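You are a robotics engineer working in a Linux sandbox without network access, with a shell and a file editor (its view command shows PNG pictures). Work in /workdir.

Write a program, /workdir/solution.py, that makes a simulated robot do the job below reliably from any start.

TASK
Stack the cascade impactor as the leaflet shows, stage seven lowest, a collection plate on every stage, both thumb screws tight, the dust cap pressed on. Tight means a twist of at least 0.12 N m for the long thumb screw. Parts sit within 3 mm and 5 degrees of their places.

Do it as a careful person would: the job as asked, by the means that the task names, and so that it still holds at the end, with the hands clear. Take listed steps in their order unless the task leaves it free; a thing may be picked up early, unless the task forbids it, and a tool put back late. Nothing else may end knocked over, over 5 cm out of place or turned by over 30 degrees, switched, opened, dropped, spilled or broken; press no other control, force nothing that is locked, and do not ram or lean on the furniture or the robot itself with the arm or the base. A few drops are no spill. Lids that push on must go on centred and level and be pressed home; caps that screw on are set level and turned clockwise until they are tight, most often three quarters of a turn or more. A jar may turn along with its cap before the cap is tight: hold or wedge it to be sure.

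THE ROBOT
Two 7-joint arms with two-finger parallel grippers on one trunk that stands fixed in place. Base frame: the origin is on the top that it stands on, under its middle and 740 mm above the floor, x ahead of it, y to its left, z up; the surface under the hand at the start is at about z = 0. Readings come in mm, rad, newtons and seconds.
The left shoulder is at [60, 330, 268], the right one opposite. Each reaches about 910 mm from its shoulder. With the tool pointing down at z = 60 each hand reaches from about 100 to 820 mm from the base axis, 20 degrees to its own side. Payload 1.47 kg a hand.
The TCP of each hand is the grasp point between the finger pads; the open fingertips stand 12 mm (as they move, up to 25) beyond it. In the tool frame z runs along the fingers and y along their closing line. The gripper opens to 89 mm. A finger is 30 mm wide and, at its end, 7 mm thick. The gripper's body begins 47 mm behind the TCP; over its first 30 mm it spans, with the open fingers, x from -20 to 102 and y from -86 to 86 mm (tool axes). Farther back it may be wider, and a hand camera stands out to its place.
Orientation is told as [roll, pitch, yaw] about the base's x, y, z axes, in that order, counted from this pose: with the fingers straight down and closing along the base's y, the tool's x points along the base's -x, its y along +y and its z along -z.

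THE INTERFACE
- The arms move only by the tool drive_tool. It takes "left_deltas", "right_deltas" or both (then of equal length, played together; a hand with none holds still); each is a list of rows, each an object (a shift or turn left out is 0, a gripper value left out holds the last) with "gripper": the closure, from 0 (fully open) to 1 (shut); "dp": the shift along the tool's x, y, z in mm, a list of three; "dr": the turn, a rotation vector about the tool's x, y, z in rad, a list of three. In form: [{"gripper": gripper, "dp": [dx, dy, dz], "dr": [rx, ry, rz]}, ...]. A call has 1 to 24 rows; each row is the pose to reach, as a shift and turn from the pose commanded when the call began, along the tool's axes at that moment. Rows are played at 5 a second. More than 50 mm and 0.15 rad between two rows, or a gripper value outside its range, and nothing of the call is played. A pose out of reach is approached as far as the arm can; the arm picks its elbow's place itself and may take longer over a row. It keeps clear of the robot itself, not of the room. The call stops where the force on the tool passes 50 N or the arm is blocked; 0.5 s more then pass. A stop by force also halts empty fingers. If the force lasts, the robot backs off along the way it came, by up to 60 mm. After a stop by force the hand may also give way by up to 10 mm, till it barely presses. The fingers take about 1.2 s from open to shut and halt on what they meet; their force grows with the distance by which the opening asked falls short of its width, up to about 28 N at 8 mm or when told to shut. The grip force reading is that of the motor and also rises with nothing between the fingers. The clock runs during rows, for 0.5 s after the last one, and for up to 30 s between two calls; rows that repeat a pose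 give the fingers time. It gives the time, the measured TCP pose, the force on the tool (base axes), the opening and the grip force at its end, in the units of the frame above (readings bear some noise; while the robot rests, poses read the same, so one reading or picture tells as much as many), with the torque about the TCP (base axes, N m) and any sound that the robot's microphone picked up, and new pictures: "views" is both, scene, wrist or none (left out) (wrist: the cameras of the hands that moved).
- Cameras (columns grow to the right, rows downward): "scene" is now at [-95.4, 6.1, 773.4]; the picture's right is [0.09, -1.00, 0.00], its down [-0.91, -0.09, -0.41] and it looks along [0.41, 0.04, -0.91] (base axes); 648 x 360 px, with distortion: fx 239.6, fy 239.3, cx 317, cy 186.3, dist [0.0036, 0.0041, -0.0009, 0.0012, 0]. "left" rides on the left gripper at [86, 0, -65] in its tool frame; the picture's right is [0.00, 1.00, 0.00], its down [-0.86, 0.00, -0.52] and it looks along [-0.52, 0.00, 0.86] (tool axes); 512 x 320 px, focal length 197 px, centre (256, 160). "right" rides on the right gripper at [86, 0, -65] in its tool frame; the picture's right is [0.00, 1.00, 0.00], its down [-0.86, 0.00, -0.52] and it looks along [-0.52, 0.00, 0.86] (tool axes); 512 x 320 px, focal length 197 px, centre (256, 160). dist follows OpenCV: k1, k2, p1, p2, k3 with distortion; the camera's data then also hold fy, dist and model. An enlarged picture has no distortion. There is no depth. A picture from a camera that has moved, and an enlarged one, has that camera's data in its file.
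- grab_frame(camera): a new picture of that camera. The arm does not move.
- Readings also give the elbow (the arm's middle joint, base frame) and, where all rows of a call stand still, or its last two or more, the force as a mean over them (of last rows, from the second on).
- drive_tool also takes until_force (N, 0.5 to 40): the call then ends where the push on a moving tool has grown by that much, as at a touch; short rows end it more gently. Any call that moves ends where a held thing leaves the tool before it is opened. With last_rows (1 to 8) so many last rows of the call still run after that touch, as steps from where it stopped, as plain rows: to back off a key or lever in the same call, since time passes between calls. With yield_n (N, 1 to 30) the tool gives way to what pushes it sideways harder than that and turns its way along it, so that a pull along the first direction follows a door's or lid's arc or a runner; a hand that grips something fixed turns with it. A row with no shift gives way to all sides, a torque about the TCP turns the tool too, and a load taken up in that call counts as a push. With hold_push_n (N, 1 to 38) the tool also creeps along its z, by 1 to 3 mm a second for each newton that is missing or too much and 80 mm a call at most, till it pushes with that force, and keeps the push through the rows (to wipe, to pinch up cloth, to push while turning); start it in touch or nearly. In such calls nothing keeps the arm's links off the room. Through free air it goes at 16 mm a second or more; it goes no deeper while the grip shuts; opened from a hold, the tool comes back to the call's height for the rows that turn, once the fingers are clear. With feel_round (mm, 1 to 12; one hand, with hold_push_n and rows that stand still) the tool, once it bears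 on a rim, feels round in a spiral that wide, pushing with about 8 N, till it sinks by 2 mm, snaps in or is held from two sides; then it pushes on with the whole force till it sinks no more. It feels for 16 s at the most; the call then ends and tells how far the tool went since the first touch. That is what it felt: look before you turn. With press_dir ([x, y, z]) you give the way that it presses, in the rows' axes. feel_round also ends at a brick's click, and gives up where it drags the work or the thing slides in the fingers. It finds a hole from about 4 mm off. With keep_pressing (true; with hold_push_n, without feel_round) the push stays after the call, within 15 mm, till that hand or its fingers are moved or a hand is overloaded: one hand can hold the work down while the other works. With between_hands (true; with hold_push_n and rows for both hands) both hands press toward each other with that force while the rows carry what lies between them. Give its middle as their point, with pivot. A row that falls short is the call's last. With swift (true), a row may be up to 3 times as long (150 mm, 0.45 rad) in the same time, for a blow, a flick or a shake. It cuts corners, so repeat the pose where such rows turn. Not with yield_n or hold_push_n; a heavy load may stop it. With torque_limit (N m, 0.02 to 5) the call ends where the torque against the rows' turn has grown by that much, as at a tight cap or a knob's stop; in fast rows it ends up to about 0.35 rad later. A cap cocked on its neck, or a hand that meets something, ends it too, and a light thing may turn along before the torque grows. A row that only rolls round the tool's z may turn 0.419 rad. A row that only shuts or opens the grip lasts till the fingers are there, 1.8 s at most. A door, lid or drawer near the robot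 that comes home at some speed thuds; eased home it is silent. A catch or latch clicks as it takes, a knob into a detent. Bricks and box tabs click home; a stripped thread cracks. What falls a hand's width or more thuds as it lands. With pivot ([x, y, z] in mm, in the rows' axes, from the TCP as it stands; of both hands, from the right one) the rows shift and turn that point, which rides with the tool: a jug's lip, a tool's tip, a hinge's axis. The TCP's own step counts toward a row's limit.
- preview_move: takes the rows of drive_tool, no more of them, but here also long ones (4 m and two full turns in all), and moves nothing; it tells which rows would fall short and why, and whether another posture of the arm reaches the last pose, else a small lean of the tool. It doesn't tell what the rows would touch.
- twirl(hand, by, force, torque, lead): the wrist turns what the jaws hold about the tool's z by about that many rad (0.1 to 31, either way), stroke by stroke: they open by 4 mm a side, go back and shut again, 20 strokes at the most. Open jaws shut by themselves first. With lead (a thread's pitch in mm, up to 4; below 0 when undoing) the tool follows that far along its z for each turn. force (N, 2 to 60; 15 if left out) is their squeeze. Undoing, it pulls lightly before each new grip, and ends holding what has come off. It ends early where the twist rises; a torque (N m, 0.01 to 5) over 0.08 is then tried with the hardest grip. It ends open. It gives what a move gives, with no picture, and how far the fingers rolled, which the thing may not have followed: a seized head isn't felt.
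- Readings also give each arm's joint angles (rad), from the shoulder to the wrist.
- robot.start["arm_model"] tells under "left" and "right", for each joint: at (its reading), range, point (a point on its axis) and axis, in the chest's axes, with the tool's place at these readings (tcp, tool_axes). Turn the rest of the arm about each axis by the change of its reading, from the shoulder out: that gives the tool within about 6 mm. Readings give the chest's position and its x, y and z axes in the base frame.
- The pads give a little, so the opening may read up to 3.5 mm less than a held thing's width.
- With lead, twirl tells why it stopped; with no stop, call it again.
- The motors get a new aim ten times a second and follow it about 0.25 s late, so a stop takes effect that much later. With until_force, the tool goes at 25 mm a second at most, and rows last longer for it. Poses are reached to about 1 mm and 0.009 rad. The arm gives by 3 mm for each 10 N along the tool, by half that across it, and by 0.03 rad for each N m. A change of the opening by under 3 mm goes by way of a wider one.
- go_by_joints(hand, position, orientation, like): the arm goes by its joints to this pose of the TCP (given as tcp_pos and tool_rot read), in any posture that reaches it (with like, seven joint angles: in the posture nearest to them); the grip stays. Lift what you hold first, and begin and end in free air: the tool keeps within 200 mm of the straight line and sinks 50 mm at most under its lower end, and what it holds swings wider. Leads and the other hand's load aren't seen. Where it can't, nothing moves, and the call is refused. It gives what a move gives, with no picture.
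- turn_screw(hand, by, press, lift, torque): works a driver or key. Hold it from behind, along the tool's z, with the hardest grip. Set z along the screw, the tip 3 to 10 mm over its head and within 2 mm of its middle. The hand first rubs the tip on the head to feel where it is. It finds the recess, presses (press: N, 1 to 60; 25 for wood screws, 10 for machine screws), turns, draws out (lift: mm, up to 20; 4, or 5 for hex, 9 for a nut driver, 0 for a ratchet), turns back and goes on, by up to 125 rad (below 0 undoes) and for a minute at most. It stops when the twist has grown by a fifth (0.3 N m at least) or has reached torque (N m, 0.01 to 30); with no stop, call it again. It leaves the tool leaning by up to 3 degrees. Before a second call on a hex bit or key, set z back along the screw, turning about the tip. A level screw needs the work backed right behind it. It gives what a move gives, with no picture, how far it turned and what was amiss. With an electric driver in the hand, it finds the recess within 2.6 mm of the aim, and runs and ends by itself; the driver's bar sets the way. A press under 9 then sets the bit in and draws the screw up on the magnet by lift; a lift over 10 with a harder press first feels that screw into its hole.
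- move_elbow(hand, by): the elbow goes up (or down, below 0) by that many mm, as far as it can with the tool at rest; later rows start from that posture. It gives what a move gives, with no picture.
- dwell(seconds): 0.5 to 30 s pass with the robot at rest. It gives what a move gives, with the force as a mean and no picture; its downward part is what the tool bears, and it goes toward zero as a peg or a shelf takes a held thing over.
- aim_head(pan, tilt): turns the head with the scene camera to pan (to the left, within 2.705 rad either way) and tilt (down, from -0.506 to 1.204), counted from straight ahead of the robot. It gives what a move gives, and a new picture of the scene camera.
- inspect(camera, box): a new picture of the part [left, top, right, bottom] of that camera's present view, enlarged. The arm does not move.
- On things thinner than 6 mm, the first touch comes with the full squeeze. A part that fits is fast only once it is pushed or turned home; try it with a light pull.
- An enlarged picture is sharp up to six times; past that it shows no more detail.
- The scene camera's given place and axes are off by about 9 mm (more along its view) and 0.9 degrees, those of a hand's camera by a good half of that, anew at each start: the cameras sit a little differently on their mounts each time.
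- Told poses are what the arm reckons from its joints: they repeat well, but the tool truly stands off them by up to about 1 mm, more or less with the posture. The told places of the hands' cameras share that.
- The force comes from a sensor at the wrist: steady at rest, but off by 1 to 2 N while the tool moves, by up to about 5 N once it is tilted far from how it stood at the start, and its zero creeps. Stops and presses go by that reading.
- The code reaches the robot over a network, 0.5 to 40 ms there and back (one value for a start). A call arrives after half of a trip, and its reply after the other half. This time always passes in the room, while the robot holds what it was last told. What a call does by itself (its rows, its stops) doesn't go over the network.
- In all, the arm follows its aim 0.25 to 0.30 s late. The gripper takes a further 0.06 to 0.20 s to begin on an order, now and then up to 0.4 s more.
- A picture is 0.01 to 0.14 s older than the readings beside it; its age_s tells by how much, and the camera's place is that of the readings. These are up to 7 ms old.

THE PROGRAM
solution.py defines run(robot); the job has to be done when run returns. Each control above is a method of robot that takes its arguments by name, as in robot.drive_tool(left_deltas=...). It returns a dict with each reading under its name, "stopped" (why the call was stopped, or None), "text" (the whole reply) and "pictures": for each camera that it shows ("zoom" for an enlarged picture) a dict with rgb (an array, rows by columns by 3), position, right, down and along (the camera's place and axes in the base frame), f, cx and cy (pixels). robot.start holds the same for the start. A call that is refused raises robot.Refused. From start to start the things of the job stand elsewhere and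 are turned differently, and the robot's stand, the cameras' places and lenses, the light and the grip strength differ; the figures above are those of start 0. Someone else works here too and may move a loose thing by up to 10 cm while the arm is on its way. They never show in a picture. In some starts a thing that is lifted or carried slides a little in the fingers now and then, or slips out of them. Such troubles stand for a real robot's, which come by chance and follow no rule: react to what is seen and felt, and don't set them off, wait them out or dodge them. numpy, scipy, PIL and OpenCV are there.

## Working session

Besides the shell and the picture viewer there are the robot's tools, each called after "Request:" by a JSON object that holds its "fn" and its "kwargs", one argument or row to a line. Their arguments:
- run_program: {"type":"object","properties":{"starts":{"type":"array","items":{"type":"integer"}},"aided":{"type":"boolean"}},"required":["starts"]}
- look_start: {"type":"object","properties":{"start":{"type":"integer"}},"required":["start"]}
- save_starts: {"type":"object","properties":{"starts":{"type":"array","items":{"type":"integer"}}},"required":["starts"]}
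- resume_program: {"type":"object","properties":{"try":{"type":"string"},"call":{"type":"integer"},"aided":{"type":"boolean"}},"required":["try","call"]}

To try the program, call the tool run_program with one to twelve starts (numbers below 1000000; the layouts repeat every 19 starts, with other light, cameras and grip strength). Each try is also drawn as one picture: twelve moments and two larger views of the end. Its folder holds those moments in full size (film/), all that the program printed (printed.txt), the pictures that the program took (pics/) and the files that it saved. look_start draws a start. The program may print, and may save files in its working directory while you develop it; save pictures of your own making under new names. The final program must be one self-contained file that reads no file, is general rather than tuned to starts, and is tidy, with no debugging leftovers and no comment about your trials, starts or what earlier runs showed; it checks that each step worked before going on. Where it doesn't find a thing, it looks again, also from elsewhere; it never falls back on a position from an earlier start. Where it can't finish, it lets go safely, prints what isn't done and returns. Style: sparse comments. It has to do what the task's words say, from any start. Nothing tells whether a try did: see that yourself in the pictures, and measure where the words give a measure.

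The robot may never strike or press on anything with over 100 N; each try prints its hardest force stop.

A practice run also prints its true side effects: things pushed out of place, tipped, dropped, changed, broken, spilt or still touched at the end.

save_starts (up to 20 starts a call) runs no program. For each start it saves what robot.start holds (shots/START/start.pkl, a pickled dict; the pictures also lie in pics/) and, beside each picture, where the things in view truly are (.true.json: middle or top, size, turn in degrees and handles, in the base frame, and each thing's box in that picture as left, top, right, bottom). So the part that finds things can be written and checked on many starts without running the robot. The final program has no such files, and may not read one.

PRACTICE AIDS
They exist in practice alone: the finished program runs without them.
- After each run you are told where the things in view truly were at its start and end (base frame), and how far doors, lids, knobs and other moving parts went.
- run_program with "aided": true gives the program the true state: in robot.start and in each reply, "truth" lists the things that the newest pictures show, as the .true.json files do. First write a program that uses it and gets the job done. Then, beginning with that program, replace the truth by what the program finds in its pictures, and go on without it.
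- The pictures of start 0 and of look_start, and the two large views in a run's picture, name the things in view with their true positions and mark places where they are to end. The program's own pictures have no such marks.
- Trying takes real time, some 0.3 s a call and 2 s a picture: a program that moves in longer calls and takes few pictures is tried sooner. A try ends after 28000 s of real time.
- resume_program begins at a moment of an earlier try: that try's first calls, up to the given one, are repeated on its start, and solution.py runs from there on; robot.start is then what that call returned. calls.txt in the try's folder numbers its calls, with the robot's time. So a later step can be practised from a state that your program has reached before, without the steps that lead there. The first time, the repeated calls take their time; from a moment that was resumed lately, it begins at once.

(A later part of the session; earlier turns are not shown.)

```bash
cd /workdir && cat src/g_job.py; cat dev/hooks.py dev/full.py dev/toss.py
```

```text
# ---------------------------------------------------------------- the job

STACKED = ['filter'] + [name for colour in STAGE_ORDER for name in (f'{colour} stage', 'plate')] + ['cone']
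TIGHT = 0.18
BASE_SHIFT = 43.0
YOKE_TOP = SEAT_HEIGHT + len(STAGE_ORDER) * STAGE_PITCH + CONE_SHOULDER + YOKE.height
SCREW_START, SCREW_HOME, CAP_DEPTH = 71.0, 65.3, 11.0


def kind_of(name):
    return {'filter': FILTER, 'plate': PLATE, 'cone': CONE}.get(name, STAGE)


def limited(vector, length):
    return unit(vector) * min(norm(vector), length)


class Job(Handling):
    @property
    def base(self):
        return self.find('base')[0]

    def stacked(self, kind):
        return [thing for thing in self.stack if thing.kind is kind]

    def seat(self):
        """The middle of the shoulder on which the next stage rests."""
        stages = self.stacked(STAGE)
        return stages[-1].at + STAGE_PITCH * UP if stages else self.base.at + SEAT_HEIGHT * UP

    def locate(self, arm, outline, at, yaw=0.0, slack=8, sweep=0.0, depth=1.5):
        """The place and turn of an outline on the stack, whose height is known."""
        view = arm.close_up(at + outline[:, 0] @ turn(2, yaw).T, slack + 3)
        found, axes, score = view.fit(outline, at, turn(2, yaw), slack, depth, (0, 0, sweep))
        DEBUG('locate', at, found - at, round(yaw_of(axes) - wrap(yaw), 3), score)
        if score < 0.18:
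            raise Trouble('the stack is not as it should be')
        return found, yaw_of(axes)

    def locate_seat(self, arm):
        at = self.locate(arm, spigot(0), self.seat(), slack=8 if self.stack else 25)[0]
        if not self.stacked(STAGE):
            self.base.at[:2], self.base.rough = at[:2], False
        return at

    def locate_base(self, arm):
        self.locate_seat(arm)
        self.base.yaw = self.locate(arm, FOOTPRINT, self.base.at, self.base.yaw, 3, 0.45)[1]

    def fetch(self, name, kind, goal, yaws=lambda: YAWS, lift=HOVER):
        """Brings a part over its place, handing it on by way of the table where one grasp cannot do it."""
        for _ in range(3):
            placers = self.placers(kind, goal(), yaws(), lift)
            arm = next((arm for arm in self.arms if arm.load), None) or self.pick(name, placers)
            extra = min([cost for (taker, lean), cost in placers.items()
                         if taker is arm and abs(lean - arm.load.lean) < 0.1], default=np.inf)
            direct = kind is SCREW or extra <= RELAY_COST + 2 * arm.load.thing.relayed
            for _ in range(4 * int(direct)):
                way = self.plan_release([arm], arm.load, goal(), yaws(), lift)
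                if way and self.approach(way):
                    DEBUG('over', arm.hand, round(arm.load.lean, 2), 'cost %.2f' % way.cost, way.postures[0])
                    return arm, yaw_of(way.axes)
            self.set_aside(arm, self.placers(kind, goal(), yaws(), lift) if direct else placers)
        raise Trouble(f'the {name} could not be brought to its place')

    def site_cost(self, at):
        """How hard it is to work on a stack at this place."""
        base, here = self.base, self.base.at
        base.at = at
        ways = [self.plan_release(self.arms, ideal_load(STAGE, 0), at + z * UP, YAWS[::2]) for z in (34, 90, 125, 160)]
        ways += [self.plan_grasp(Thing(SCREW, self.post(side) + SCREW_HOME * UP), self.arms) for side in (1, -1)]
        base.at = here
        return np.mean([min(way.cost, 3) if way else 3 for way in ways])

    def reach_post(self, lag):
        """Brings a hand over one of the base's posts, by preference the one that lags more."""
        def planner():
            ways = [(self.plan_grasp(Thing(POST, self.post(side)), self.arms, lean), norm(lag(side)) / 5)
                    for side in (1, -1) for lean in (0.0, -0.2, 0.25, -0.4)]
            return min(ways, key=lambda entry: entry[0].cost - entry[1] if entry[0] else np.inf)[0]

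        way = self.reach(planner, POST.width + FINGER_GAP)
        self.scan(way.arm.picture(), False)
        self.locate_base(way.arm)
        return way, min((1, -1), key=lambda side: apart(self.post(side), way.tcp))

    def drag_post(self, way, side, by):
        arm = way.arm
        if not self.grasp(arm, Thing(POST, self.post(side)), way.axes):
            return self.failed_ways.append(way)
        self.base.relayed, start = True, arm.pose[0]
        arm.shift(by, step=3, until_force=25)
        DEBUG('dragged', side, by, arm.pose[0] - start, arm.read('force'), arm.read('moment'))
        self.base.at = self.base.at + (arm.pose[0] - start) * [0.7, 0.7, 0]
        arm.grip(POST.width + FINGER_GAP)
        arm.shift(HOVER * UP, step=15)
        self.locate_base(arm)

    def ease_base(self):
        """Walks the base a little way off an arm's column, where it stands too near to be worked on."""
        nearest = min(apart(self.post(side), shoulder(hand)) for side in (-1, 0, 1) for hand in SIDE)
        if self.base.relayed or nearest > 150:
            return
        self.base.rough = False
        way, side = self.reach_post(lambda side: np.zeros(3))
        here, yaw, blocks = self.base.at.copy(), self.base.yaw, self.blocks(self.base)
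        rim = rectangle(85, 45, 5)[:, 0] @ turn(2, yaw).T
        sites = [at for at in here + BASE_SHIFT * heading(YAWS) if block_distance(at + rim, blocks).min() > 8]
        site = min([here] + sites, key=self.site_cost)

        def lag(end):
            return site + end * POST_SPAN * heading(self.base.yaw + wrap(yaw - self.base.yaw, np.pi)) - self.post(end)

        DEBUG('ease', here, site - here, way.arm.hand, way.cost, way.axes[2, 0])
        for _ in range(6):
            by = limited(lag(side), np.clip(BASE_SHIFT / 2 + norm(lag(side)) - norm(lag(-side)), 0, BASE_SHIFT))
            if norm(by) < 6:
                return
            self.drag_post(way, side, by)
            if max(norm(lag(1)), norm(lag(-1))) < 9:
                return
            way, side = self.reach_post(lag)

    def prepare(self):
        if self.cells is None:
            self.survey()
        for arm in self.arms:
            with suppress(Blocked):
                if not arm.calibrated:
                    self.calibrate(arm)
        with suppress(Blocked):
            self.ease_base()

    def make_way(self):
        """Moves parts off that the growing stack would hem in."""
        for level, name in enumerate(STACKED + ['yoke', 'cap']):
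            things = [t for t in self.named(name) if apart(t.at, self.base.at) < 150 and not t.relayed]
            if not things or name == 'plate' or level <= len(self.stack):
                continue
            thing, fixtures = things[0], self.fixtures
            height = SEAT_HEIGHT + level * STAGE_PITCH / 2 if name in STACKED else YOKE_TOP + 20
            self.fixtures = fixtures + [block(self.base.at, height, 31)]
            if thing.kind is CAP:
                self.fixtures.append(block(self.base.at, height, 3, (74, 16), self.base.yaw))
            later = [self.plan_grasp(thing, self.arms, lean) for lean in (0.0, -0.2)]
            self.fixtures = fixtures
            now = self.plan_grasp(thing, self.arms)
            hemmed_in = now and all(not way or way.cost > now.cost + 1.3 for way in later)
            if hemmed_in and len(self.free_spots(thing.kind, [now.arm])) > 2:
                DEBUG('make way', name, now.cost, [way and way.cost for way in later])
                placers = self.placers(thing.kind, self.base.at + 160 * UP, YAWS, HOVER)
                self.set_aside(self.pick(name, {}), placers)

    def stack_part(self, name):
        kind = kind_of(name)
        if kind is STAGE:
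            self.make_way()
        inlay = kind in (PLATE, FILTER)
        rest = LUG_HEIGHT * UP * inlay
        arm, yaw = self.fetch(name, kind, lambda: self.seat() + rest)
        for _ in range(4):
            self.check_load(arm)
            self.look_past_load(arm)
            goal = self.locate_seat(arm) + rest
            # the play of each joint is used to keep the stack plumb
            plumb = limited((self.base.at - goal) * [0.7, 0.7, 0], 0 if inlay else 0.45)
            gap = self.lower(arm, goal + plumb, yaw, 5 if inlay else 8)
            DEBUG('placed', name, 'gap', gap, arm.read('force'), arm.pose[0] + arm.pose[1] @ arm.load.at - goal, 'drift', (goal - self.base.at)[:2])
            if gap > (2.2 if inlay else 3):
                arm.shift((HOVER - gap) * UP, step=15)
                continue
            thing = self.let_go(arm)
            at = self.locate(arm, kind.outline, goal)[0]
            if apart(at, goal) < 1.7:
                thing.at = np.r_[at[:2], (self.seat() + rest)[2]]
                return self.stack.append(thing)
            thing.at = at + 2 * UP
            if not self.take(arm, thing, arm.aim[1]):
                break
        raise Trouble(f'the {name} does not go into its seat')

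    def look_past_load(self, arm):
        """Where the load hides what is below it, shifts the hand along its closing line to the freer side."""
        if arm.load.thing.kind is YOKE or arm.load.lean > 0.1:
            tcp, axes = arm.aim
            places = tcp + np.outer([85, -85, 60, -60], axes[:, 1])
            q, reached = follow(arm.hand, np.array([arm.joints] * 4), places, axes)
            costs = np.where(reached, crowding(self.space(arm).clearance(q)), np.inf) + awkwardness(q) + [0, 0, 1, 1]
            if costs.min() < np.inf:
                arm.move(places[costs.argmin()])

    def fit_yoke(self):
        base, cone = self.base, self.stacked(CONE)[0]
        arm, yaw = self.fetch('yoke', YOKE, lambda: cone.at + CONE_SHOULDER * UP, lambda: base.yaw + YAWS[::12])
        for _ in range(4):
            self.look_past_load(arm)
            self.check_load(arm)
            goal = self.locate(arm, CONE.outline, cone.at)[0] + CONE_SHOULDER * UP
            foot, base.yaw = self.locate(arm, FOOTPRINT, base.at, base.yaw, 3, 0.12)
            base.at[:2], cone.at[:2] = foot[:2], goal[:2]
            yaw += wrap(base.yaw - yaw, np.pi)
            gap = self.lower(arm, goal, yaw, 33)
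            DEBUG('placed yoke gap', gap, arm.read('force'), arm.pose[0] + arm.pose[1] @ arm.load.at - goal, 'drift', (goal - base.at)[:2])
            if gap < 5:
                yoke = self.let_go(arm)
                yoke.at = cone.at + CONE_SHOULDER * UP
                yoke.yaw = self.locate(arm, YOKE.outline, yoke.at, base.yaw, 3, 0.12)[1]
                return self.stack.append(yoke)
            arm.shift((HOVER - gap) * UP, step=8)
        raise Trouble('the yoke does not go over the tube')

    def post(self, side):
        return self.base.at + side * POST_SPAN * heading(self.base.yaw)

    def yoke_slope(self, arm, side):
        """How far the yoke's end at this side is tipped down."""
        yoke = self.stacked(YOKE)[0]
        view = arm.close_up(yoke.at + YOKE.outline[:, 0] @ turn(2, yoke.yaw).T)
        axes = view.fit(YOKE.outline, yoke.at, turn(2, yoke.yaw), 3, 0, (0, 0.12, 0.12))[1]
        DEBUG('yoke', at - yoke.at, round(yaw_of(axes) - wrap(yoke.yaw), 3), round(-side * axes[2, 0], 3), score)
        yoke.yaw = yaw_of(axes)
        return -side * axes[2, 0]

    def enter_yoke(self, arm, side, yaw):
        """Threads the held screw through the yoke, which would tip unfelt if the tip missed the hole."""
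        yoke = self.stacked(YOKE)[0]
        for nudge in (0, 0, 0.7, -0.7, 1.4, -1.4):
            self.check_load(arm)
            level = self.yoke_slope(arm, side)
            hole = yoke.at + side * POST_SPAN * heading(yoke.yaw) + YOKE.height * UP
            arm.move(*arm.load.tool_pose(hole + 24 * UP, yaw), step=10)
            view = arm.close_up(hole, 15)
            self.check_tip(arm, view, 4)
            hole, _, score = view.fit(YOKE_HOLE, hole, np.eye(3), 5, pivot=np.zeros(3))
            DEBUG('hole', hole, score)
            if score < 0.2:
                continue
            aim = hole + nudge * heading(yaw)
            arm.move(*arm.load.tool_pose(aim + 2.5 * UP, yaw), step=5)
            arm.settle(arm.load.at, aim, 0.2)
            if arm.shift(-6.5 * UP, step=0.8, until_force=3) and self.yoke_slope(arm, side) - level < 0.045:
                if arm.shift(-25 * UP, step=2, until_force=3):
                    return hole
            arm.move(arm.load.tool_pose(aim + 30 * UP, yaw)[0], step=3)
        raise Trouble('the screw does not go through the yoke')

    def insert_screw(self, side):
        arm, yaw = self.fetch('screw', SCREW, lambda: self.post(side) + SCREW_HOME * UP, lift=170)
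        hole = self.enter_yoke(arm, side, yaw)
        along = heading(self.base.yaw)
        slant = (self.post(side) - hole) @ along
        post = self.post(side) - (slant - np.clip(slant, -1.5, 1.5)) * along
        arm.move(arm.load.tool_pose(post + (YOKE_TOP - 45) * UP, yaw)[0], step=4, until_force=3)
        for aim in [post, *(post + 2.5 * heading(YAWS[::6]))]:
            if arm.move(arm.load.tool_pose(aim + (POST_HEIGHT + 4) * UP, yaw)[0], step=5, until_force=4):
                arm.shift(-14 * UP, step=1, until_force=4)
            DEBUG('post', arm.height_over(post), arm.read('force'))
            if abs(arm.height_over(post) - SCREW_START + 0.5) < 2.6:
                break
            arm.shift(max(POST_HEIGHT + 4 - arm.height_over(post), 3) * UP, step=3)
        else:
            raise Trouble('the screw does not find its post')
        self.stack.append(Thing(SCREW, np.r_[hole[:2], SCREW_START]))
        self.let_go(arm, 80)

    def screw_at(self, side):
        return min(self.stacked(SCREW), key=lambda thing: apart(thing.at, self.post(side)))

    def reach_knob(self, screw):
        """Puts open fingers round a knob; gives the arm and the angles between which its hand can roll."""
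        way = self.reach(lambda: self.plan_grasp(screw, self.arms), SCREW.width + FINGER_GAP)
        arm = way.arm
        view = arm.close_up(screw.at + SCREW.outline[:, 0], SCREW.border)
        seen = examine(view, SCREW, screw.at, 10)
        DEBUG('knob', arm.hand, screw.at, seen and (seen.at, seen.score), arm.joints)
        if seen and apart(seen.at, screw.at) < 5:
            screw.at = seen.at
        tcp = grasp_pose(SCREW, screw.at, DOWN)
        if not (arm.move(tcp + 20 * UP, step=15) and arm.move(tcp, step=4, until_force=5)):
            raise Trouble('the knob is not where it should be')
        arm.settle(np.zeros(3), tcp, 0.5)
        angles, sign = np.linspace(-2.8, 2.8, 57), joint_signs(arm.hand)[6]
        clear = self.space(arm, screw).clearance(np.c_[np.tile(arm.joints[:6], (57, 1)), sign * angles]) > 3
        now = np.argmin(np.abs(angles - sign * arm.joints[6]))
        ends = []
        for onward in (-1, 1):
            free = angles[now::onward][np.logical_and.accumulate(clear[now::onward])]
            playable = (end for end in free[::-4] if arm.can_play(arm.roll_rows(end + 0.1 * onward)))
            ends.append(next(playable, angles[now]))
< truncated lines 292-319 >
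...       arm.move(tcp)
            arm.roll(first + 0.3, SCREW.width + 8)
            tight = arm.twirl(last - first - 0.5, TIGHT if turned < 20 else 0.8 * TIGHT)
            turned += last - first - 0.5
        arm.grip(SCREW.width + FINGER_GAP)
        arm.shift(50 * UP, step=15)
        screw.at[2] = SCREW_HOME
        proud = self.touch_top(arm, screw.at + SCREW.height * UP)
        screw.at[2] += np.clip(proud, 0, SCREW_START - SCREW_HOME)
        DEBUG('tight', tight, turned, 'proud', proud)
        arm.shift(70 * UP, step=15)
        if not tight or proud > 2.5:
            raise Trouble('the screw is not tight')

    def touch_top(self, arm, top):
        """Touches a part with the shut fingers, and tells how much higher it is than it should be."""
        tcp = top + fingertip(4) * UP
        arm.grip(4)
        if arm.move(tcp + 25 * UP, step=15) and arm.move(tcp + 7 * UP, step=5, until_force=3):
            arm.shift(-12 * UP, step=0.8, until_force=3)
        return arm.pose[0][2] - tcp[2]

    def put_cap(self):
        cone = self.stacked(CONE)[0]
        arm, yaw = self.fetch('cap', CAP, lambda: cone.at + (CONE.height - CAP_DEPTH) * UP)
        for _ in range(4):
            self.check_load(arm)
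            self.look_past_load(arm)
            goal = self.locate(arm, TUBE_TOP, cone.at + CONE.height * UP, depth=0)[0] - CAP_DEPTH * UP
            gap = self.lower(arm, goal, yaw, CAP_DEPTH + 3)
            DEBUG('cap', gap, arm.read('force'))
            if gap < CAP_DEPTH / 2:
                cap = self.let_go(arm)
                cap.at = goal
                return self.stack.append(cap)
            arm.shift((HOVER - gap) * UP, step=15)
        raise Trouble('the cap does not go over the tube')

    def press_cap(self):
        cap = self.stacked(CAP)[0]
        arm = self.reach(lambda: self.plan_grasp(cap, self.arms), 50).arm
        top = self.locate(arm, CAP.outline, cap.at, depth=0)[0] + CAP.height * UP
        if self.touch_top(arm, top) < CAP_DEPTH / 2:
            arm.drive([{}] * 10, hold_push_n=22)
        proud, push = arm.pose[0][2] - fingertip(4) - top[2], arm.read('force')[2]
        DEBUG('pressed', proud, arm.read('force'))
        arm.shift(HOVER * UP, step=15)
        if abs(proud) > 3 or push < 15:
            raise Trouble('the cap is not home')

    def review_stack(self, name):
        """Looks whether the stack is still in its place, and whether the next part has come to lie on it."""
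        arms = [arm for arm in self.arms if arm.calibrated and not arm.load]
        if not arms:
            return
        base, cones = self.base, self.stacked(CONE)
        crown, top = (TUBE_TOP, cones[0].at + CONE.height * UP) if cones else (spigot(0), self.seat())
        poses = [(top + 150 * UP, down(yaw, lean), -lean) for yaw in YAWS for lean in (0, -0.2)]
        arm = self.reach(lambda: self.plan(arms, poses, hand_spheres(60), 0), 60).arm
        whole = np.vstack([crown + np.outer([1, 0, 0], top[2] * UP), FOOTPRINT])
        view = arm.picture()
        fits = [view.fit(whole, base.at + by, turn(2, base.yaw), 16, 0, (0, 0, 0.5))
                for by in grid(*[np.arange(-105, 106, 30)] * 2, [0])]
        unmoved = view.fit(whole, base.at, turn(2, base.yaw), 6, 0, (0, 0, 0.05))
        for at, axes, _ in [unmoved] + sorted(fits, key=lambda fit: -fit[2])[:2]:
            at = at + top[2] * UP
            seen, _, score = arm.close_up(at + crown[:, 0]).fit(crown, at, np.eye(3), 6, 1.5)
            DEBUG('review', top, seen, base.yaw, yaw_of(axes), score)
            if score > 0.33:
                twist = wrap(yaw_of(axes) - base.yaw)
                for thing in self.stack + [base] if apart(seen, top) > 3 else []:
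                    thing.at, thing.yaw = np.r_[seen[:2], top[2]] + turn(2, twist) @ (thing.at - top), thing.yaw + twist
                break
        self.scan(view, False)
        if name in STACKED:
            kind = kind_of(name)
            at = self.seat() + 3 * UP
            seen = examine(arm.close_up(at + kind.outline[:, 0], 25), kind, at, 20, 2)
            DEBUG('on top', seen and (seen.name, seen.at, seen.score))
            if seen and seen.name == name and seen.score > 0.3:
                seen.relayed = True
                self.things.append(seen)

    def free_hands(self, keep=None):
        """Lifts the hands clear, and puts down what they still hold."""
        for arm in self.arms:
            arm.aim = arm.pose
            if arm.load and arm.call('dwell', seconds=1.5) and not arm.holds():
                arm.load = None
                self.doubt(arm.pose[0])
            if not arm.load and arm.opening < 30:
                arm.grip(min(arm.read('grip_width') + FINGER_GAP, FULL_OPENING))
            for _ in range(5):
                if self.space(arm).clearance(arm.joints)[0] < 10 and arm.pose[0][2] < 400 or arm.pose[0][2] < 130:
                    arm.shift(45 * UP, step=5)
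        for arm in self.arms:
            if arm.load and arm.load.thing.kind is not keep:
                self.set_aside(arm, {})

    def attempt(self, name, step):
        done, self.failed_ways = len(self.stack), []
        for trial in range(6):
            try:
                if trial:
                    self.free_hands(keep=SCREW)
                    with suppress(Blocked):
                        self.review_stack(name)
                return len(self.stack) > done or step()
            except Trouble as trouble:
                print(f'{name}: {trouble}')
                DEBUG('TROUBLE', name, trouble)
        raise Trouble('gave up after six attempts')

    def give_up(self):
        try:
            self.free_hands()
        except Trouble:
            for arm in self.arms:
                if arm.load:
                    arm.load = None
                    arm.shift(-arm.pose[0][2] * UP, step=5, until_force=3)
                    arm.grip(FULL_OPENING)
                    arm.shift(HOVER * UP)

    def steps(self):
        steps = [('survey', self.prepare)] + [(name, partial(self.stack_part, name)) for name in STACKED]
        steps.append(('yoke', self.fit_yoke))
        for side in (1, -1):
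            steps += [('screw', partial(self.insert_screw, side)), ('screwing in', partial(self.run_down, side))]
        steps += [('tightening', partial(self.tighten, side)) for side in (-1, 1)]
        return steps + [('cap', self.put_cap), ('pressing the cap', self.press_cap)]


def run(robot):
    job = Job(robot)
    steps = job.steps()
    try:
        while steps:
            job.attempt(*steps[0])
            del steps[0]
            DEBUG(_state(job))
        print('The impactor is assembled.')
    except Trouble as trouble:
        print(f"Stopped: {trouble}. Not done: {', '.join(name for name, _ in steps)}.")
        job.give_up()
import pickle,time,traceback,sys
np.set_printoptions(precision=2,suppress=True,linewidth=400,legacy='1.25')
_log=open('debug.txt','w');_V=[];_S={'n':0,'truth':None}
def DEBUG(*a): print(_S['n'],*[round(float(x),2) if isinstance(x,(float,np.floating)) else x for x in a],file=_log,flush=True)
_call=Arm.call
def _c(self,control,**a):
    try: r=_call(self,control,**a)
    except Blocked as e:
        DEBUG('REFUSED',self.hand,str(e)[:90],self.joints,np.array(a.get('like',0)));raise
    except Dropped as e:
        _S['n']+=1;DEBUG('DROPPED',control,self.hand,e,self.pose[0]);raise
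    _S['n']+=1
    x=[l for l in r['text'].split('\n') if l and not l.startswith(('left_','right_','chest','head','time','truth')) and 'joints allow' not in l and 'f, cx and cy' not in l and 'every row is in reach' not in l]
    if x and control!='grab_frame': DEBUG('   *',control,self.hand,' | '.join(x)[:400])
    if r.get('truth') and control=='grab_frame': _S['truth']=list(r['truth'])
    if r.get('truth') and control=='inspect' and _S['truth'] is not None: _S['truth']=_S['truth']+[t for t in r['truth'] if not any(u['name']==t['name'] and u['centre']==t['centre'] for u in _S['truth'])]
    return r
Arm.call=_c
_pic=Arm.picture
def _p(self,box=None):
    v=_pic(self,box);f=sys._getframe(1)
    if f.f_code.co_name=='close_up': f=f.f_back
    _V.append(dict(n=_S['n'],tag=f.f_code.co_name,hand=self.hand,position=v.position,axes=v.axes,f=v.f,centre=v.centre,tool=v.tool,offset=self.camera_offsets[-1],truth=_S['truth'] if box is None else None,
        load=self.load and (self.load.thing.name,self.load.at,self.load.axes),png=cv2.imencode('.png',v.rgb.astype(np.uint8))[1]))
    return v
Arm.picture=_p
def _save(j):
    pickle.dump(_V,open('views.pkl','wb'))
    print('cpu %.0f'%time.process_time())
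_K={k.name:k for k in (BASE,STAGE,PLATE,FILTER,CONE,YOKE,SCREW,CAP)}
def _t(t): return {**t.__dict__,'kind':t.kind.name}
def _u(d):
    t=Thing(_K[d['kind']],d['at']);t.__dict__.update({**d,'kind':t.kind});return t
def _state(j):
    s=dict(things=[_t(t) for t in j.things],stack=[_t(t) for t in j.stack],rest={k:getattr(j,k) for k in('fixtures','screw_stand','cells','unseen','on_table')},
      arms=[dict(d={k:getattr(a,k) for k in('aim','opening','mount','calibrated','camera_offsets')},load=a.load and (_t(a.load.thing),a.load.at,a.load.axes)) for a in j.arms],
      readings={k:v for k,v in j.readings.items() if k not in('pictures','truth')},n=_S['n'])
    pickle.dump(s,open(f"state{_S['n']}.pkl",'wb'));return 'STATE'
def _restore(robot,s):
    pic=dict(position=np.zeros(3),right=[1.,0,0],down=[0,1.,0],along=[0,0,1.],f=197.0,cx=256,cy=160,rgb=np.zeros((320,512,3),np.uint8))
    robot.start.update({**s['readings'],**robot.start,'pictures':{'left':pic,'right':pic}})
    j=Job(robot);j.things=[_u(d) for d in s['things']];j.stack=[_u(d) for d in s['stack']];j.__dict__.update(s['rest']);_S['n']=s['n']
    for a,d in zip(j.arms,s['arms']):
        a.__dict__.update(d['d'])
        if d['load']: a.load=Load(_u(d['load'][0]),(np.zeros(3),np.eye(3)),*d['load'][1:])
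    return j
def truth(j,arm):
    r=arm.call('inspect',camera=arm.hand,box=[216,150,296,250])
    DEBUG('T',*[(t['name'][-5:],*map(int,t['centre'][:2]),int(t['yaw']),t['tilt'],*map(int,t['foot_top_z'])) for t in r.get('truth',[]) if t['name'][-4:] in('crew','yoke','cone',' cap','base')])
_MISS=[]
def MISS(): return _MISS.pop(0) if _MISS else 0
_run=run;_J=[]
_init=Job.__init__
def _i(self,robot): _init(self,robot);_J.append(self)
Job.__init__=_i
def side_view(j):
    b=j.base;poses=[(b.at+190*heading(a)+190*UP,down(a+np.pi,-0.75),0) for a in b.yaw+np.array([1.2,1.57,1.9,-1.2,-1.57,-1.9])]
    arm=j.reach(lambda:j.plan(j.arms,poses,hand_spheres(89),0),89).arm
    arm.close_up(b.at+grid([-60,60],[-60,60],[0,230]));arm.close_up(b.at+grid([-50,50],[-50,50],[205]))
def run(robot):
    try:
        _run(robot)
        j=_J[0];r=j.call('grab_frame',camera=min(j.arms,key=lambda a:apart(a.pose[0],j.base.at)).hand)
        DEBUG('END',*[(t['name'][:3],*map(int,t['centre'][:2]),t['tilt'],int(t['foot_top_z'][0])) for t in sorted(r.get('truth',[]),key=lambda t:t['foot_top_z'][0])])
        if SIDE_VIEW: side_view(j)
    except Exception: print(traceback.format_exc()[-500:])
    _save(None)
SIDE_VIEW=False
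def toss(j,name,lean0,lean1,height,onto=None,rng=None):
    global RELAY_COST
    RELAY_COST=5
    arm=j.pick(name,{(a,lean0):0 for a in j.arms});kind=arm.load.thing.kind
    waist=arm.load.at+arm.load.axes[:,2]*(kind.bite+4)
    if onto:
        c=[t for t in j.things if t.kind.name==onto and 200<apart(t.at,shoulder(arm.hand))<680 and apart(t.at,j.base.at)>130 and not t.relayed]
        t=c[rng.integers(len(c))];t.relayed=True
        a=np.arange(12)*np.pi/6;spots=t.at+(t.kind.width/2+rng.uniform(3,10))*heading(a)
        spots=spots[np.argsort(-block_distance(spots,j.blocks(t)))]
    else:
        spots=j.free_spots(YOKE if kind is SCREW else STAGE,[arm])
    for spot in spots:
        out=bearing(spot-shoulder(arm.hand))+np.pi
        for tw in (0,.5,-.5,1,-1,1.6,-1.6):
            ax=down(out+tw,min(lean1,.7));ax1=down(out+tw,lean1)
            way=j.plan([arm],[(spot+max(height+30,150)*UP-ax@waist,ax,0)],arm.spheres(),0)
            if not way: continue
            tcp=spot+height*UP-ax1@waist
            q,ok=follow(arm.hand,way.postures,tcp,ax1);q,ok=follow(arm.hand,q,tcp,ax1)
            if ok[0] and Space(arm.hand,hand_spheres(kind.width),j.blocks(),MAST).clearance(q)[0]>2 and j.approach(way):
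                arm.move(np.r_[tcp[:2],way.tcp[2]],ax1);arm.move(tcp,step=10,until_force=8)
                th=j.let_go(arm,130);arm.move(arm.aim[0],ax)
                arm.move(arm.aim[0]+60*UP,down(out+tw,0));j.mosaic(arm.picture(),2,arm.picture)
                c=[t for t in _S['truth'] if all(w in t['name'] for w in name.split()) and 'stand' not in t['name']]
                if c:
                    t=min(c,key=lambda t:apart(t['centre'],spot));DEBUG('TOSSED',t);print(t['name'],t['centre'],t['yaw'],t['tilt'],t['foot_top_z'])
                    spot=np.array(t['centre'])
                j.fixtures=j.fixtures+[block(spot,40 if kind is not SCREW else 24,25 if kind is not SCREW else 70)]
                return name,spot
    j.set_aside(arm,{})
def run(robot):
    j=Job(robot);D=[];rng=np.random.default_rng(int(abs(robot.start['left_tcp_pos'][0])*10))
    try:
        j.prepare();T=[]
        cs=[c+' stage' for c in rng.permutation(STAGE_ORDER)]
        jobs=[('screw',0,1.2,90),(cs[0],-.4,1.1,34),(cs[1],-.4,1.75,118),('plate',-.4,1.08,31),('plate',-.4,1.75,118),('cone',-.4,1.2,45),
              ('cap',-.4,*[(1.08,31),(1.75,118)][rng.integers(2)]),('filter',-.4,1.75,118),('black stage' if 'black stage' not in cs[:2] else cs[2],0,0,35,'plate')]
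        for a in jobs:
            try: T.append(toss(j,*a,rng=rng))
            except Exception as e: print(a[0],repr(e)[:80]);j.free_hands()
        for name,spot in filter(None,T):
            try:
                d=dict(name=name,views=[],truth=[]);D.append(d)
                p=spot*[1,1,0]+rng.normal(0,35,3)*[1,1,0]+260*UP
                arm=j.reach(lambda:j.plan(j.arms,[(p,down(y),0) for y in YAWS[::2]],hand_spheres(89),0),89).arm
                def keep(v): return dict(position=v.position,axes=v.axes,f=v.f,centre=v.centre,png=cv2.imencode('.png',np.clip(v.rgb,0,255).astype(np.uint8))[1])
                d['wide']=keep(j.mosaic(arm.picture(),2,arm.picture));d['truth']=_S['truth'];d['spot']=spot;d['screens']=j.screens();d['fixtures']=j.fixtures[:9]
                t=min([t for t in d['truth'] if all(w in t['name'] for w in name.split()) and 'stand' not in t['name']],key=lambda t:apart(t['centre'],spot));d['true']=t;c=np.array(t['centre'])
                out=bearing(c-shoulder(arm.hand))+np.pi
                for tw in (-1.7,0,1.7):
                    way=j.plan([arm],[(c+150*UP,down(out+tw),0)],arm.spheres(),0)
                    if way and j.approach(way): d['views'].append(keep(arm.close_up(c,95 if name=='screw' else 45)))
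            except Exception as e: print(name,repr(e)[:80])
    except Exception: print(traceback.format_exc()[-500:])
    pickle.dump(D,open('toss.pkl','wb'))
```

```bash
cd /workdir && sed -n 286,324p src/g_job.py; cat td.py t42.py t43.py; cat lg.sh vw.py; cat sim.py | head -120
```

```text
        now = np.argmin(np.abs(angles - sign * arm.joints[6]))
        ends = []
        for onward in (-1, 1):
            free = angles[now::onward][np.logical_and.accumulate(clear[now::onward])]
            playable = (end for end in free[::-4] if arm.can_play(arm.roll_rows(end + 0.1 * onward)))
            ends.append(next(playable, angles[now]))
        DEBUG('roll range', ends)
        if ends[1] - ends[0] < 1:
            self.failed_ways.append(way)
            raise Trouble('no room to turn the knob')
        return arm, *ends

    def run_down(self, side):
        """Spins a screw in with long, light strokes until it is nearly home."""
        screw = self.screw_at(side)
        arm, first, last = self.reach_knob(screw)
        while screw.at[2] > SCREW_HOME + 0.5:
            stroke = min(last - first, (screw.at[2] - SCREW_HOME - 0.3) / THREAD_PITCH * 2 * np.pi)
            arm.roll(first, SCREW.width + 8)
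            if not arm.roll(first + stroke, SCREW.width - 3, torque_limit=0.08):
                break
            screw.at[2] -= stroke / (2 * np.pi) * THREAD_PITCH
            arm.grip(SCREW.width + 8)
            arm.shift(-stroke / (2 * np.pi) * THREAD_PITCH * UP)
        DEBUG('run down to', screw.at[2])
        arm.grip(SCREW.width + FINGER_GAP)
        arm.shift(80 * UP, step=15)

    def tighten(self, side):
        screw = self.screw_at(side)
        arm, first, last = self.reach_knob(screw)
        tcp, turned, tight = arm.aim[0], 0, False
        while turned < 45 and not tight:
            arm.move(tcp)
            arm.roll(first + 0.3, SCREW.width + 8)
            tight = arm.twirl(last - first - 0.5, TIGHT if turned < 20 else 0.8 * TIGHT)
            turned += last - first - 0.5
        arm.grip(SCREW.width + FINGER_GAP)
        arm.shift(50 * UP, step=15)
from lib import *
def view_of(d,close):
    v=View(d['position'],d['axes'],d['f'],d['centre'],cv2.imdecode(d['png'],1));v.close=close;return v
def tossed(pat='runs/03*/toss.pkl'):
    D=[]
    for f in sorted(glob.glob(pat)):
        for d in pickle.load(open(f,'rb')):
            if 'wide' in d:
                d['run']=f.split('/')[1];d['wide']=view_of(d['wide'],False);d['views']=[view_of(v,True) for v in d['views']];d['k']=len(D);D.append(d)
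    return D
def bgr(v): return v.rgb[...,::-1].astype(np.uint8).copy()
if __name__=='__main__':
    D=tossed();ims=[]
    for d in D:
        t=d.get('true')
        if d['views'] and (len(sys.argv)<2 or int(sys.argv[1])<=d['k']):
            im=bgr(d['views'][0]);cv2.putText(im,f"{d['k']} {d['name']} {t['tilt']}",(3,25),0,.9,(0,255,255),2);ims.append(im)
    mont('tmp/m.png',ims,7,.5)
from td import *
from multiprocessing import Pool
D=tossed()
def kind(n): return {'filter':FILTER,'plate':PLATE,'cone':CONE,'cap':CAP,'screw':SCREW}.get(n,STAGE)
def deg(u): return int(round(np.degrees(np.arccos(u[2]))))
def f(k):
    d=D[k];t0=time.time();c=np.array(d['true']['centre']);K=kind(d['name'])
    P=tumbled(d['views'],K,[c+[7,-5,0]],(0,10,21))
    s,w,u=P[0];other=next((p for p in P if p[2]@u<.9 or norm(p[1]-w)>8),(0,0,UP))
    return f"{k} {d['name'][:9]:9} true {d['true']['tilt']:3} got {deg(u):3} {s:.2f} off {w+u*(K.height/2-K.waist)-c} rest {w[2]-waist_height(K,u):.1f} | next {other[0]:.2f} {deg(other[2])} {time.time()-t0:.0f}s"+(' BAD' if abs(deg(u)-d['true']['tilt'])>6 else '')
with Pool(2) as p:
    for r in p.imap(f,[d['k'] for d in D if d['views']]): print(r)
from td import *
import lib
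lib.DEBUG=lambda *a:0
from multiprocessing import Pool
D=tossed()
def kind(n): return {'filter':FILTER,'plate':PLATE,'cone':CONE,'cap':CAP,'screw':SCREW}.get(n,STAGE)
def deg(u): return int(round(np.degrees(np.arccos(u[2]))))
def f(k):
    d=D[k];t0=time.time();K=kind(d['name']);c=np.array(d['true']['centre']) if 'true' in d else d['spot'];v=d['wide']
    b=Bench.__new__(Bench);b.fixtures=d['fixtures']
    at=c*[1,1,0]+[50,30,0]
    places=at+grid(*[np.arange(-330,331,12.)]*2,[12.]);places=places[np.argsort(apart(places,at))]
    places=places[legible(v,places,.8)&b.in_sight(v,places,d['screens'])]
    sh=[t['centre'] for t in d['truth'] if K in(PLATE,FILTER) and t['name'][-5:] in('plate','ilter') and apart(t['centre'],c)>5]
    P=strays(v,Thing(K,c,0,d['name'].split()[0] if K is STAGE else None),places,sh)
    return f"{k} {d['name'][:9]:9} {d.get('true',{}).get('tilt')} n{len(P)} "+' '.join(f"[{s:.2f} {deg(u)} d{apart(w,c):.0f}]" for s,w,u in P[:4])+f" {time.time()-t0:.0f}s"
with Pool(2) as p:
    for r in p.imap(f,[d['k'] for d in D if d.get('true',{}).get('tilt')!=0]): print(r)
#!/bin/bash
# lg.sh run from to [width]
awk -v a=$2 -v b=$3 '$1+0>=a && $1+0<=b' runs/$1/debug.txt | sed 's/the force on the tool changed by as much as was asked.*/touch/; s/array(//g; s/  */ /g' | sed "s/hardest press of base, trunk or arm so far: [0-9]* N | stops so far: [0-9]*//" | grep -v "STATE\|\(left\|right\) $" | cut -c1-${4:-210}
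from lib import *
def load(run):
    V=pickle.load(open(glob.glob(f'runs/{run}/views.pkl')[0],'rb'))
    for d in V:
        d['view']=v=View(d['position'],d['axes'],d['f'],d['centre'],cv2.imdecode(d['png'],1));v.tool=d['tool'];v.close=v.f>200
    return V
def show(V,cols=4,scale=.7,out='tmp/m.png'):
    ims=[]
    for d in V:
        im=d['view'].rgb[...,::-1].astype(np.uint8).copy();cv2.putText(im,f"{d['n']} {d['tag']}",(3,18),0,.6,(0,255,255),1);ims.append(im)
    mont(out,ims,cols,scale)
if __name__=='__main__':
    V=load(sys.argv[1]);a=sys.argv[2:]
    show([d for d in V if d['tag'] in a or str(d['n']) in a or any('-' in x and int(x.split('-')[0])<=d['n']<=int(x.split('-')[1]) for x in a)])
"""Kinematic stand-in for the robot with perfect perception: checks flow and planning."""
import lib,traceback
from chk import *
from multiprocessing import Pool
M=pickle.load(open('tmp/maps.pkl','rb'))
KINDS={k.name:k for k in (BASE,STAGE,PLATE,FILTER,CONE,YOKE,SCREW,CAP)}
OUT=[];VERB='-v' in sys.argv
def dbg(*a):
    if VERB and a[0] not in('load','locate','grip','tip','yoke','hole',None): print('  ',*a)
    if a[0]=='seen' and (float(a[5][5:])>1.2): OUT.append('g%s'%a[5][5:-1])
    if a[0]=='over': OUT.append(a[1][0]+('(%.2f)'%a[2] if abs(a[2])>.05 else '')+(a[3][5:-1] if float(a[3][5:])>1.2 else ''))
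    if a[0]=='route' and a[1]>60: OUT.append('R%d/%d/%d'%a[2:])
    if a[0]=='aside': OUT.append('relay')
    if a[0] in('FAILED WAY','TROUBLE','make way','ease'): OUT.append('<%s %s %s>'%(a[0],a[1],str(a[2])[:40] if a[0] in('TROUBLE','ease') else ''))
    if a[0]=='roll range' and a[1][1]-a[1][0]<5.5: OUT.append('roll%.1f'%(a[1][1]-a[1][0]))
lib.DEBUG=dbg;lib._state=lambda j:None;lib.print=lambda *a:None
def picture(self,box=None):
    v=self.camera(*self.pose);v.told=v;v.tool=self.pose;self.robot.pics+=1;return v
Arm.picture=picture
View.fit=lambda s,o,at,axes,*a,**k:(np.array(at,float),axes,.6)
Bench.scan=lambda *a:None
Bench.mosaic=lambda s,v,*a:v
Job.review_stack=lambda *a:None
_b=Blocked.__init__
def bi(s,m): _b(s,m);VERB and print('    blocked:',m)
Blocked.__init__=bi
def ex(view,kind,at,across,depth=0,yaw=None):
    t=[t for t in J[0].things+J[0].stack if t.kind is kind and norm(t.at-at)<across]
    return Thing(kind,t[0].at,t[0].yaw,t[0].colour,.6) if t else None
lib.examine=ex;J=[None]
class Robot:
    class Refused(Exception): pass
    def __init__(s,start):
        s.start=start;s.q={h:np.array(start[h+'_joint angles']) for h in SIDE};s.w={h:89. for h in SIDE};s.calls=s.pics=0;s.tw=0
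    def out(s,stopped=None,text=''):
        s.calls+=1;r=dict(stopped=stopped,text=text)
        for h,q in s.q.items():
            p,ax=tool_pose(h,q);r.update({h+'_joint angles':q,h+'_tcp_pos':p,h+'_tool_rot':Rotation.from_matrix(ax@DOWN).as_euler('xyz'),h+'_grip_width':s.w[h],h+'_force':[0,0,20],h+'_finger_force':28})
        return r
    def arm(s,h): return J[0].arms[h=='right']
    def meets(s,h,q):
        a=s.arm(h);c,r=arm_spheres(h,q,hand_spheres(s.w[h]));o=J[0].body(J[0].other(a))
        g=(sphere_gap(c[:,COLUMN:],r[COLUMN:],MAST[:,:3],MAST[:,3]).min()-12,sphere_gap(c[:,COLUMN:],r[COLUMN:],o[:,:3],o[:,3]).min()-20,sphere_gap(c[:,OUTER_LINKS:],r[OUTER_LINKS:],c[:,:INNER_LINKS],r[:INNER_LINKS]).min()-20)
        if VERB and min(g)<0: print('meets',g)
        return min(g)<0
    def touch(s,h,q,what):
        j=J[0];c,r=arm_spheres(h,q,hand_spheres(s.w[h]));p=tool_pose(h,np.atleast_2d(q))[0]
        near=[t for t in j.things+j.stack if what=='d' and apart(t.at,p[-1])<22 and t.kind is not BASE]
        b=MAST_FOOT+ARM_FEET+j.fixtures+j.screw_stand+[b for t in j.things+j.stack if t not in near for b in t.blocks()]
        g=(block_distance(c[:,COLUMN:],b)-r[COLUMN:]).min()
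        if g<-.5 and (j.stack or what=='j' or not j.named('base') or apart(j.base.at,p[-1])>60): OUT.append('<TOUCH %s %.0f>'%(what,g))
    def go_by_joints(s,hand,position,orientation,like):
        qq=np.linspace(s.q[hand],like,30)
        if J[0].things and (s.meets(hand,qq[3:]) or not ordinary(qq[-1])): raise s.Refused('no way')
        s.touch(hand,qq,'j');s.q[hand]=np.array(like);return s.out()
    def play(s,k,real):
        h='left' if 'left_deltas' in k else 'right';a=s.arm(h);p,ax=a.aim;q=s.q[h];rows=k[h+'_deltas'];j=J[0];stop=None
        if k.get('until_force') and real:
            step=norm(np.array(rows[0]['dp']));tot=norm(np.array(rows[-1]['dp']));f=sys._getframe()
            while f.f_code.co_name not in('lower','insert_screw','touch_top','attempt','one'): f=f.f_back
            n=f.f_code.co_name
            if step<=1.01 and (ax@rows[0]['dp'])[2]<-.3 and n!='attempt':
                left={'lower':lambda:a.height_over(f.f_locals['goal']),'insert_screw':lambda:a.height_over(70.7*UP),'touch_top':lambda:p[2]-f.f_locals['tcp'][2]}[n]()
                if left<tot: rows=[{'dp':np.array(rows[-1]['dp'])*left/tot,'dr':[0,0,0]}];stop='touch'
        if len(rows)>6 and all('dp' in r and norm(np.array(r['dr']))<1e-3 for r in rows): rows=rows[::-4][::-1]
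        for r in rows:
            if 'gripper' in r:
                w=89*(1-r['gripper']);t=[t for t in j.things+j.stack+[Thing(POST,j.post(x)) for b in j.named('base') for x in (1,-1)] if t.kind is not BASE and norm(grasp_pose(t.kind,t.at,ax)-p)<4]
                s.w[h]=max(w,t[0].kind.width) if t else w
            if 'dp' in r or 'dr' in r:
                if 'dp' in r: qq,ok=follow(h,q[None],p+ax@r['dp'],ax@spin(r['dr']));ok=[joint_room(qq[0])>0 and norm(tool_pose(h,qq[0])[0]-p-ax@r['dp'])<2]
                else: qq=s.q[h][None]+np.eye(7)[6]*r['dr'][2]*joint_signs(h)[6];ok=[abs(qq[0,6])<3.05]
                if not ok[0] or s.meets(h,qq):
                    if real: s.q[h]=q;OUT.append('<SHORT %s>'%ok[0])
                    return s.out(None,'out of reach, would fall short')
                q=qq[0]
                if real: s.touch(h,q,'d')
        if real: s.q[h]=q
        return s.out(stop)
    def drive_tool(s,**k): return s.play(k,True)
    def preview_move(s,**k): return s.play(k,False)
    def dwell(s,**k): return s.out()
    def twirl(s,hand,by,**k):
        s.tw+=by;s.q[hand]=s.q[hand]+np.eye(7)[6]*min(by,4)*joint_signs(hand)[6];s.w[hand]=32
        if s.tw>4: s.tw=0;return s.out('torque asked')
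        return s.out()
def job(lay):
    r=Robot(pickle.load(open(f'shots/{lay%19}/start.pkl','rb')));j=J[0]=Job(r)
    for a in j.arms: a.jump(PARKED+np.eye(7)[0]*.5)
    things,j.fixtures,_=M[lay%19]
    L=pickle.load(open(glob.glob(f'runs/01[012]_start{57+lay%19}/log.pkl')[0],'rb'));T=uniq(L['T'])
    for k,at,yaw,c,s in things:
        if k not in('plate','filter'): j.note(Thing(KINDS[k],at,yaw,c,s))
    for t in T:
        n=short(t['name']);k=KINDS.get(n.split()[-1])
        if k: j.note(Thing(k,[*t['centre'][:2],8*(k is SCREW)],np.radians(t['yaw']),n.split()[0] if k is STAGE else None,1))
    j.on_table+=[t.at for t in j.things];j.cells=np.zeros((1,3));j.unseen=np.ones(1)
    return j
def one(lay):
    j=job(lay);t0=time.time();txt=[]
    try:
        for name,step in j.steps():
            OUT.clear()
            if VERB: print(name)
            try: j.attempt(name,step)
            finally:
                if len(''.join(OUT))>1: txt.append(name[:3]+':'+','.join(OUT)[:170])
    except Trouble as e: txt.append('FAILED')
    except Exception: txt.append(traceback.format_exc()[-500:])
    print(lay,'%.0fs'%(time.time()-t0),j.call.__self__.robot.calls,j.call.__self__.robot.pics,' '.join(txt),flush=True);return None
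if __name__=='__main__':
    L=[int(x) for x in sys.argv[1:] if x!='-v'] or sorted(M)
    with Pool(2) as p: p.map(one,L,1)
```

```bash
cd /workdir && for d in runs/0*; do if [ -f $d/printed.txt ]; then n=$(grep -c "slipped" $d/printed.txt); if [ $n -gt 0 ]; then echo "$d: $(grep 'slipped' $d/printed.txt | tr '\n' ';' | cut -c1-150) | $(grep -E 'assembled|Stopped' $d/printed.txt | cut -c1-50)"; fi; fi; done; ls runs | wc -l
```

```text
runs/014_start82:     raise Trouble(f'the {load.thing.name} has slipped out');<run_path>.Trouble: the yellow stage has slipped out; | 
runs/021_start105: screw: the screw has slipped out; | The impactor is assembled.
runs/021_start98: plate: the plate has slipped out;screw: the screw has slipped out; | Stopped: gave up after six attempts. Not done: scr
runs/026_start111: orange stage: the orange stage has slipped out; | The impactor is assembled.
runs/026_start119: yellow stage: the yellow stage has slipped out; | The impactor is assembled.
runs/026_start122: green stage: the green stage has slipped out;yoke: the yoke has slipped out; | The impactor is assembled.
runs/027_start137: black stage: the black stage has slipped out; | The impactor is assembled.
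runs/027_start160: green stage: the green stage has slipped out; | The impactor is assembled.
runs/029_start179: purple stage: the purple stage has slipped out; | The impactor is assembled.
runs/029_start188: yellow stage: the yellow stage has slipped out; | The impactor is assembled.
runs/029_start198: plate: the plate has slipped out;yoke: the yoke has slipped out;yoke: the yoke has slipped out; | The impactor is assembled.
runs/030_start210: black stage: the black stage has slipped out; | Stopped: gave up after six attempts. Not done: bla
runs/030_start211: purple stage: the purple stage has slipped out;yellow stage: the yellow stage has slipped out; | The impactor is assembled.
runs/030_start212: screw: the screw has slipped out; | The impactor is assembled.
runs/030_start213: red stage: the red stage has slipped out; | The impactor is assembled.
runs/030_start214: plate: the plate has slipped out; | The impactor is assembled.
runs/030_start217: orange stage: the orange stage has slipped out;cone: the cone has slipped out; | Stopped: gave up after six attempts. Not done: con
runs/030_start220: screw: the screw has slipped out; | The impactor is assembled.
runs/031_start214: plate Dropped('the plate has slipped out');cone Dropped('the cone has slipped out'); | 
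runs/031_start215: blue stage Dropped('the blue stage has slipped out'); | 
runs/032_start220: screw Dropped('the screw has slipped out');filter Dropped('the filter has slipped out');black stage Dropped('the black stage has slipped out'); | 
121
```

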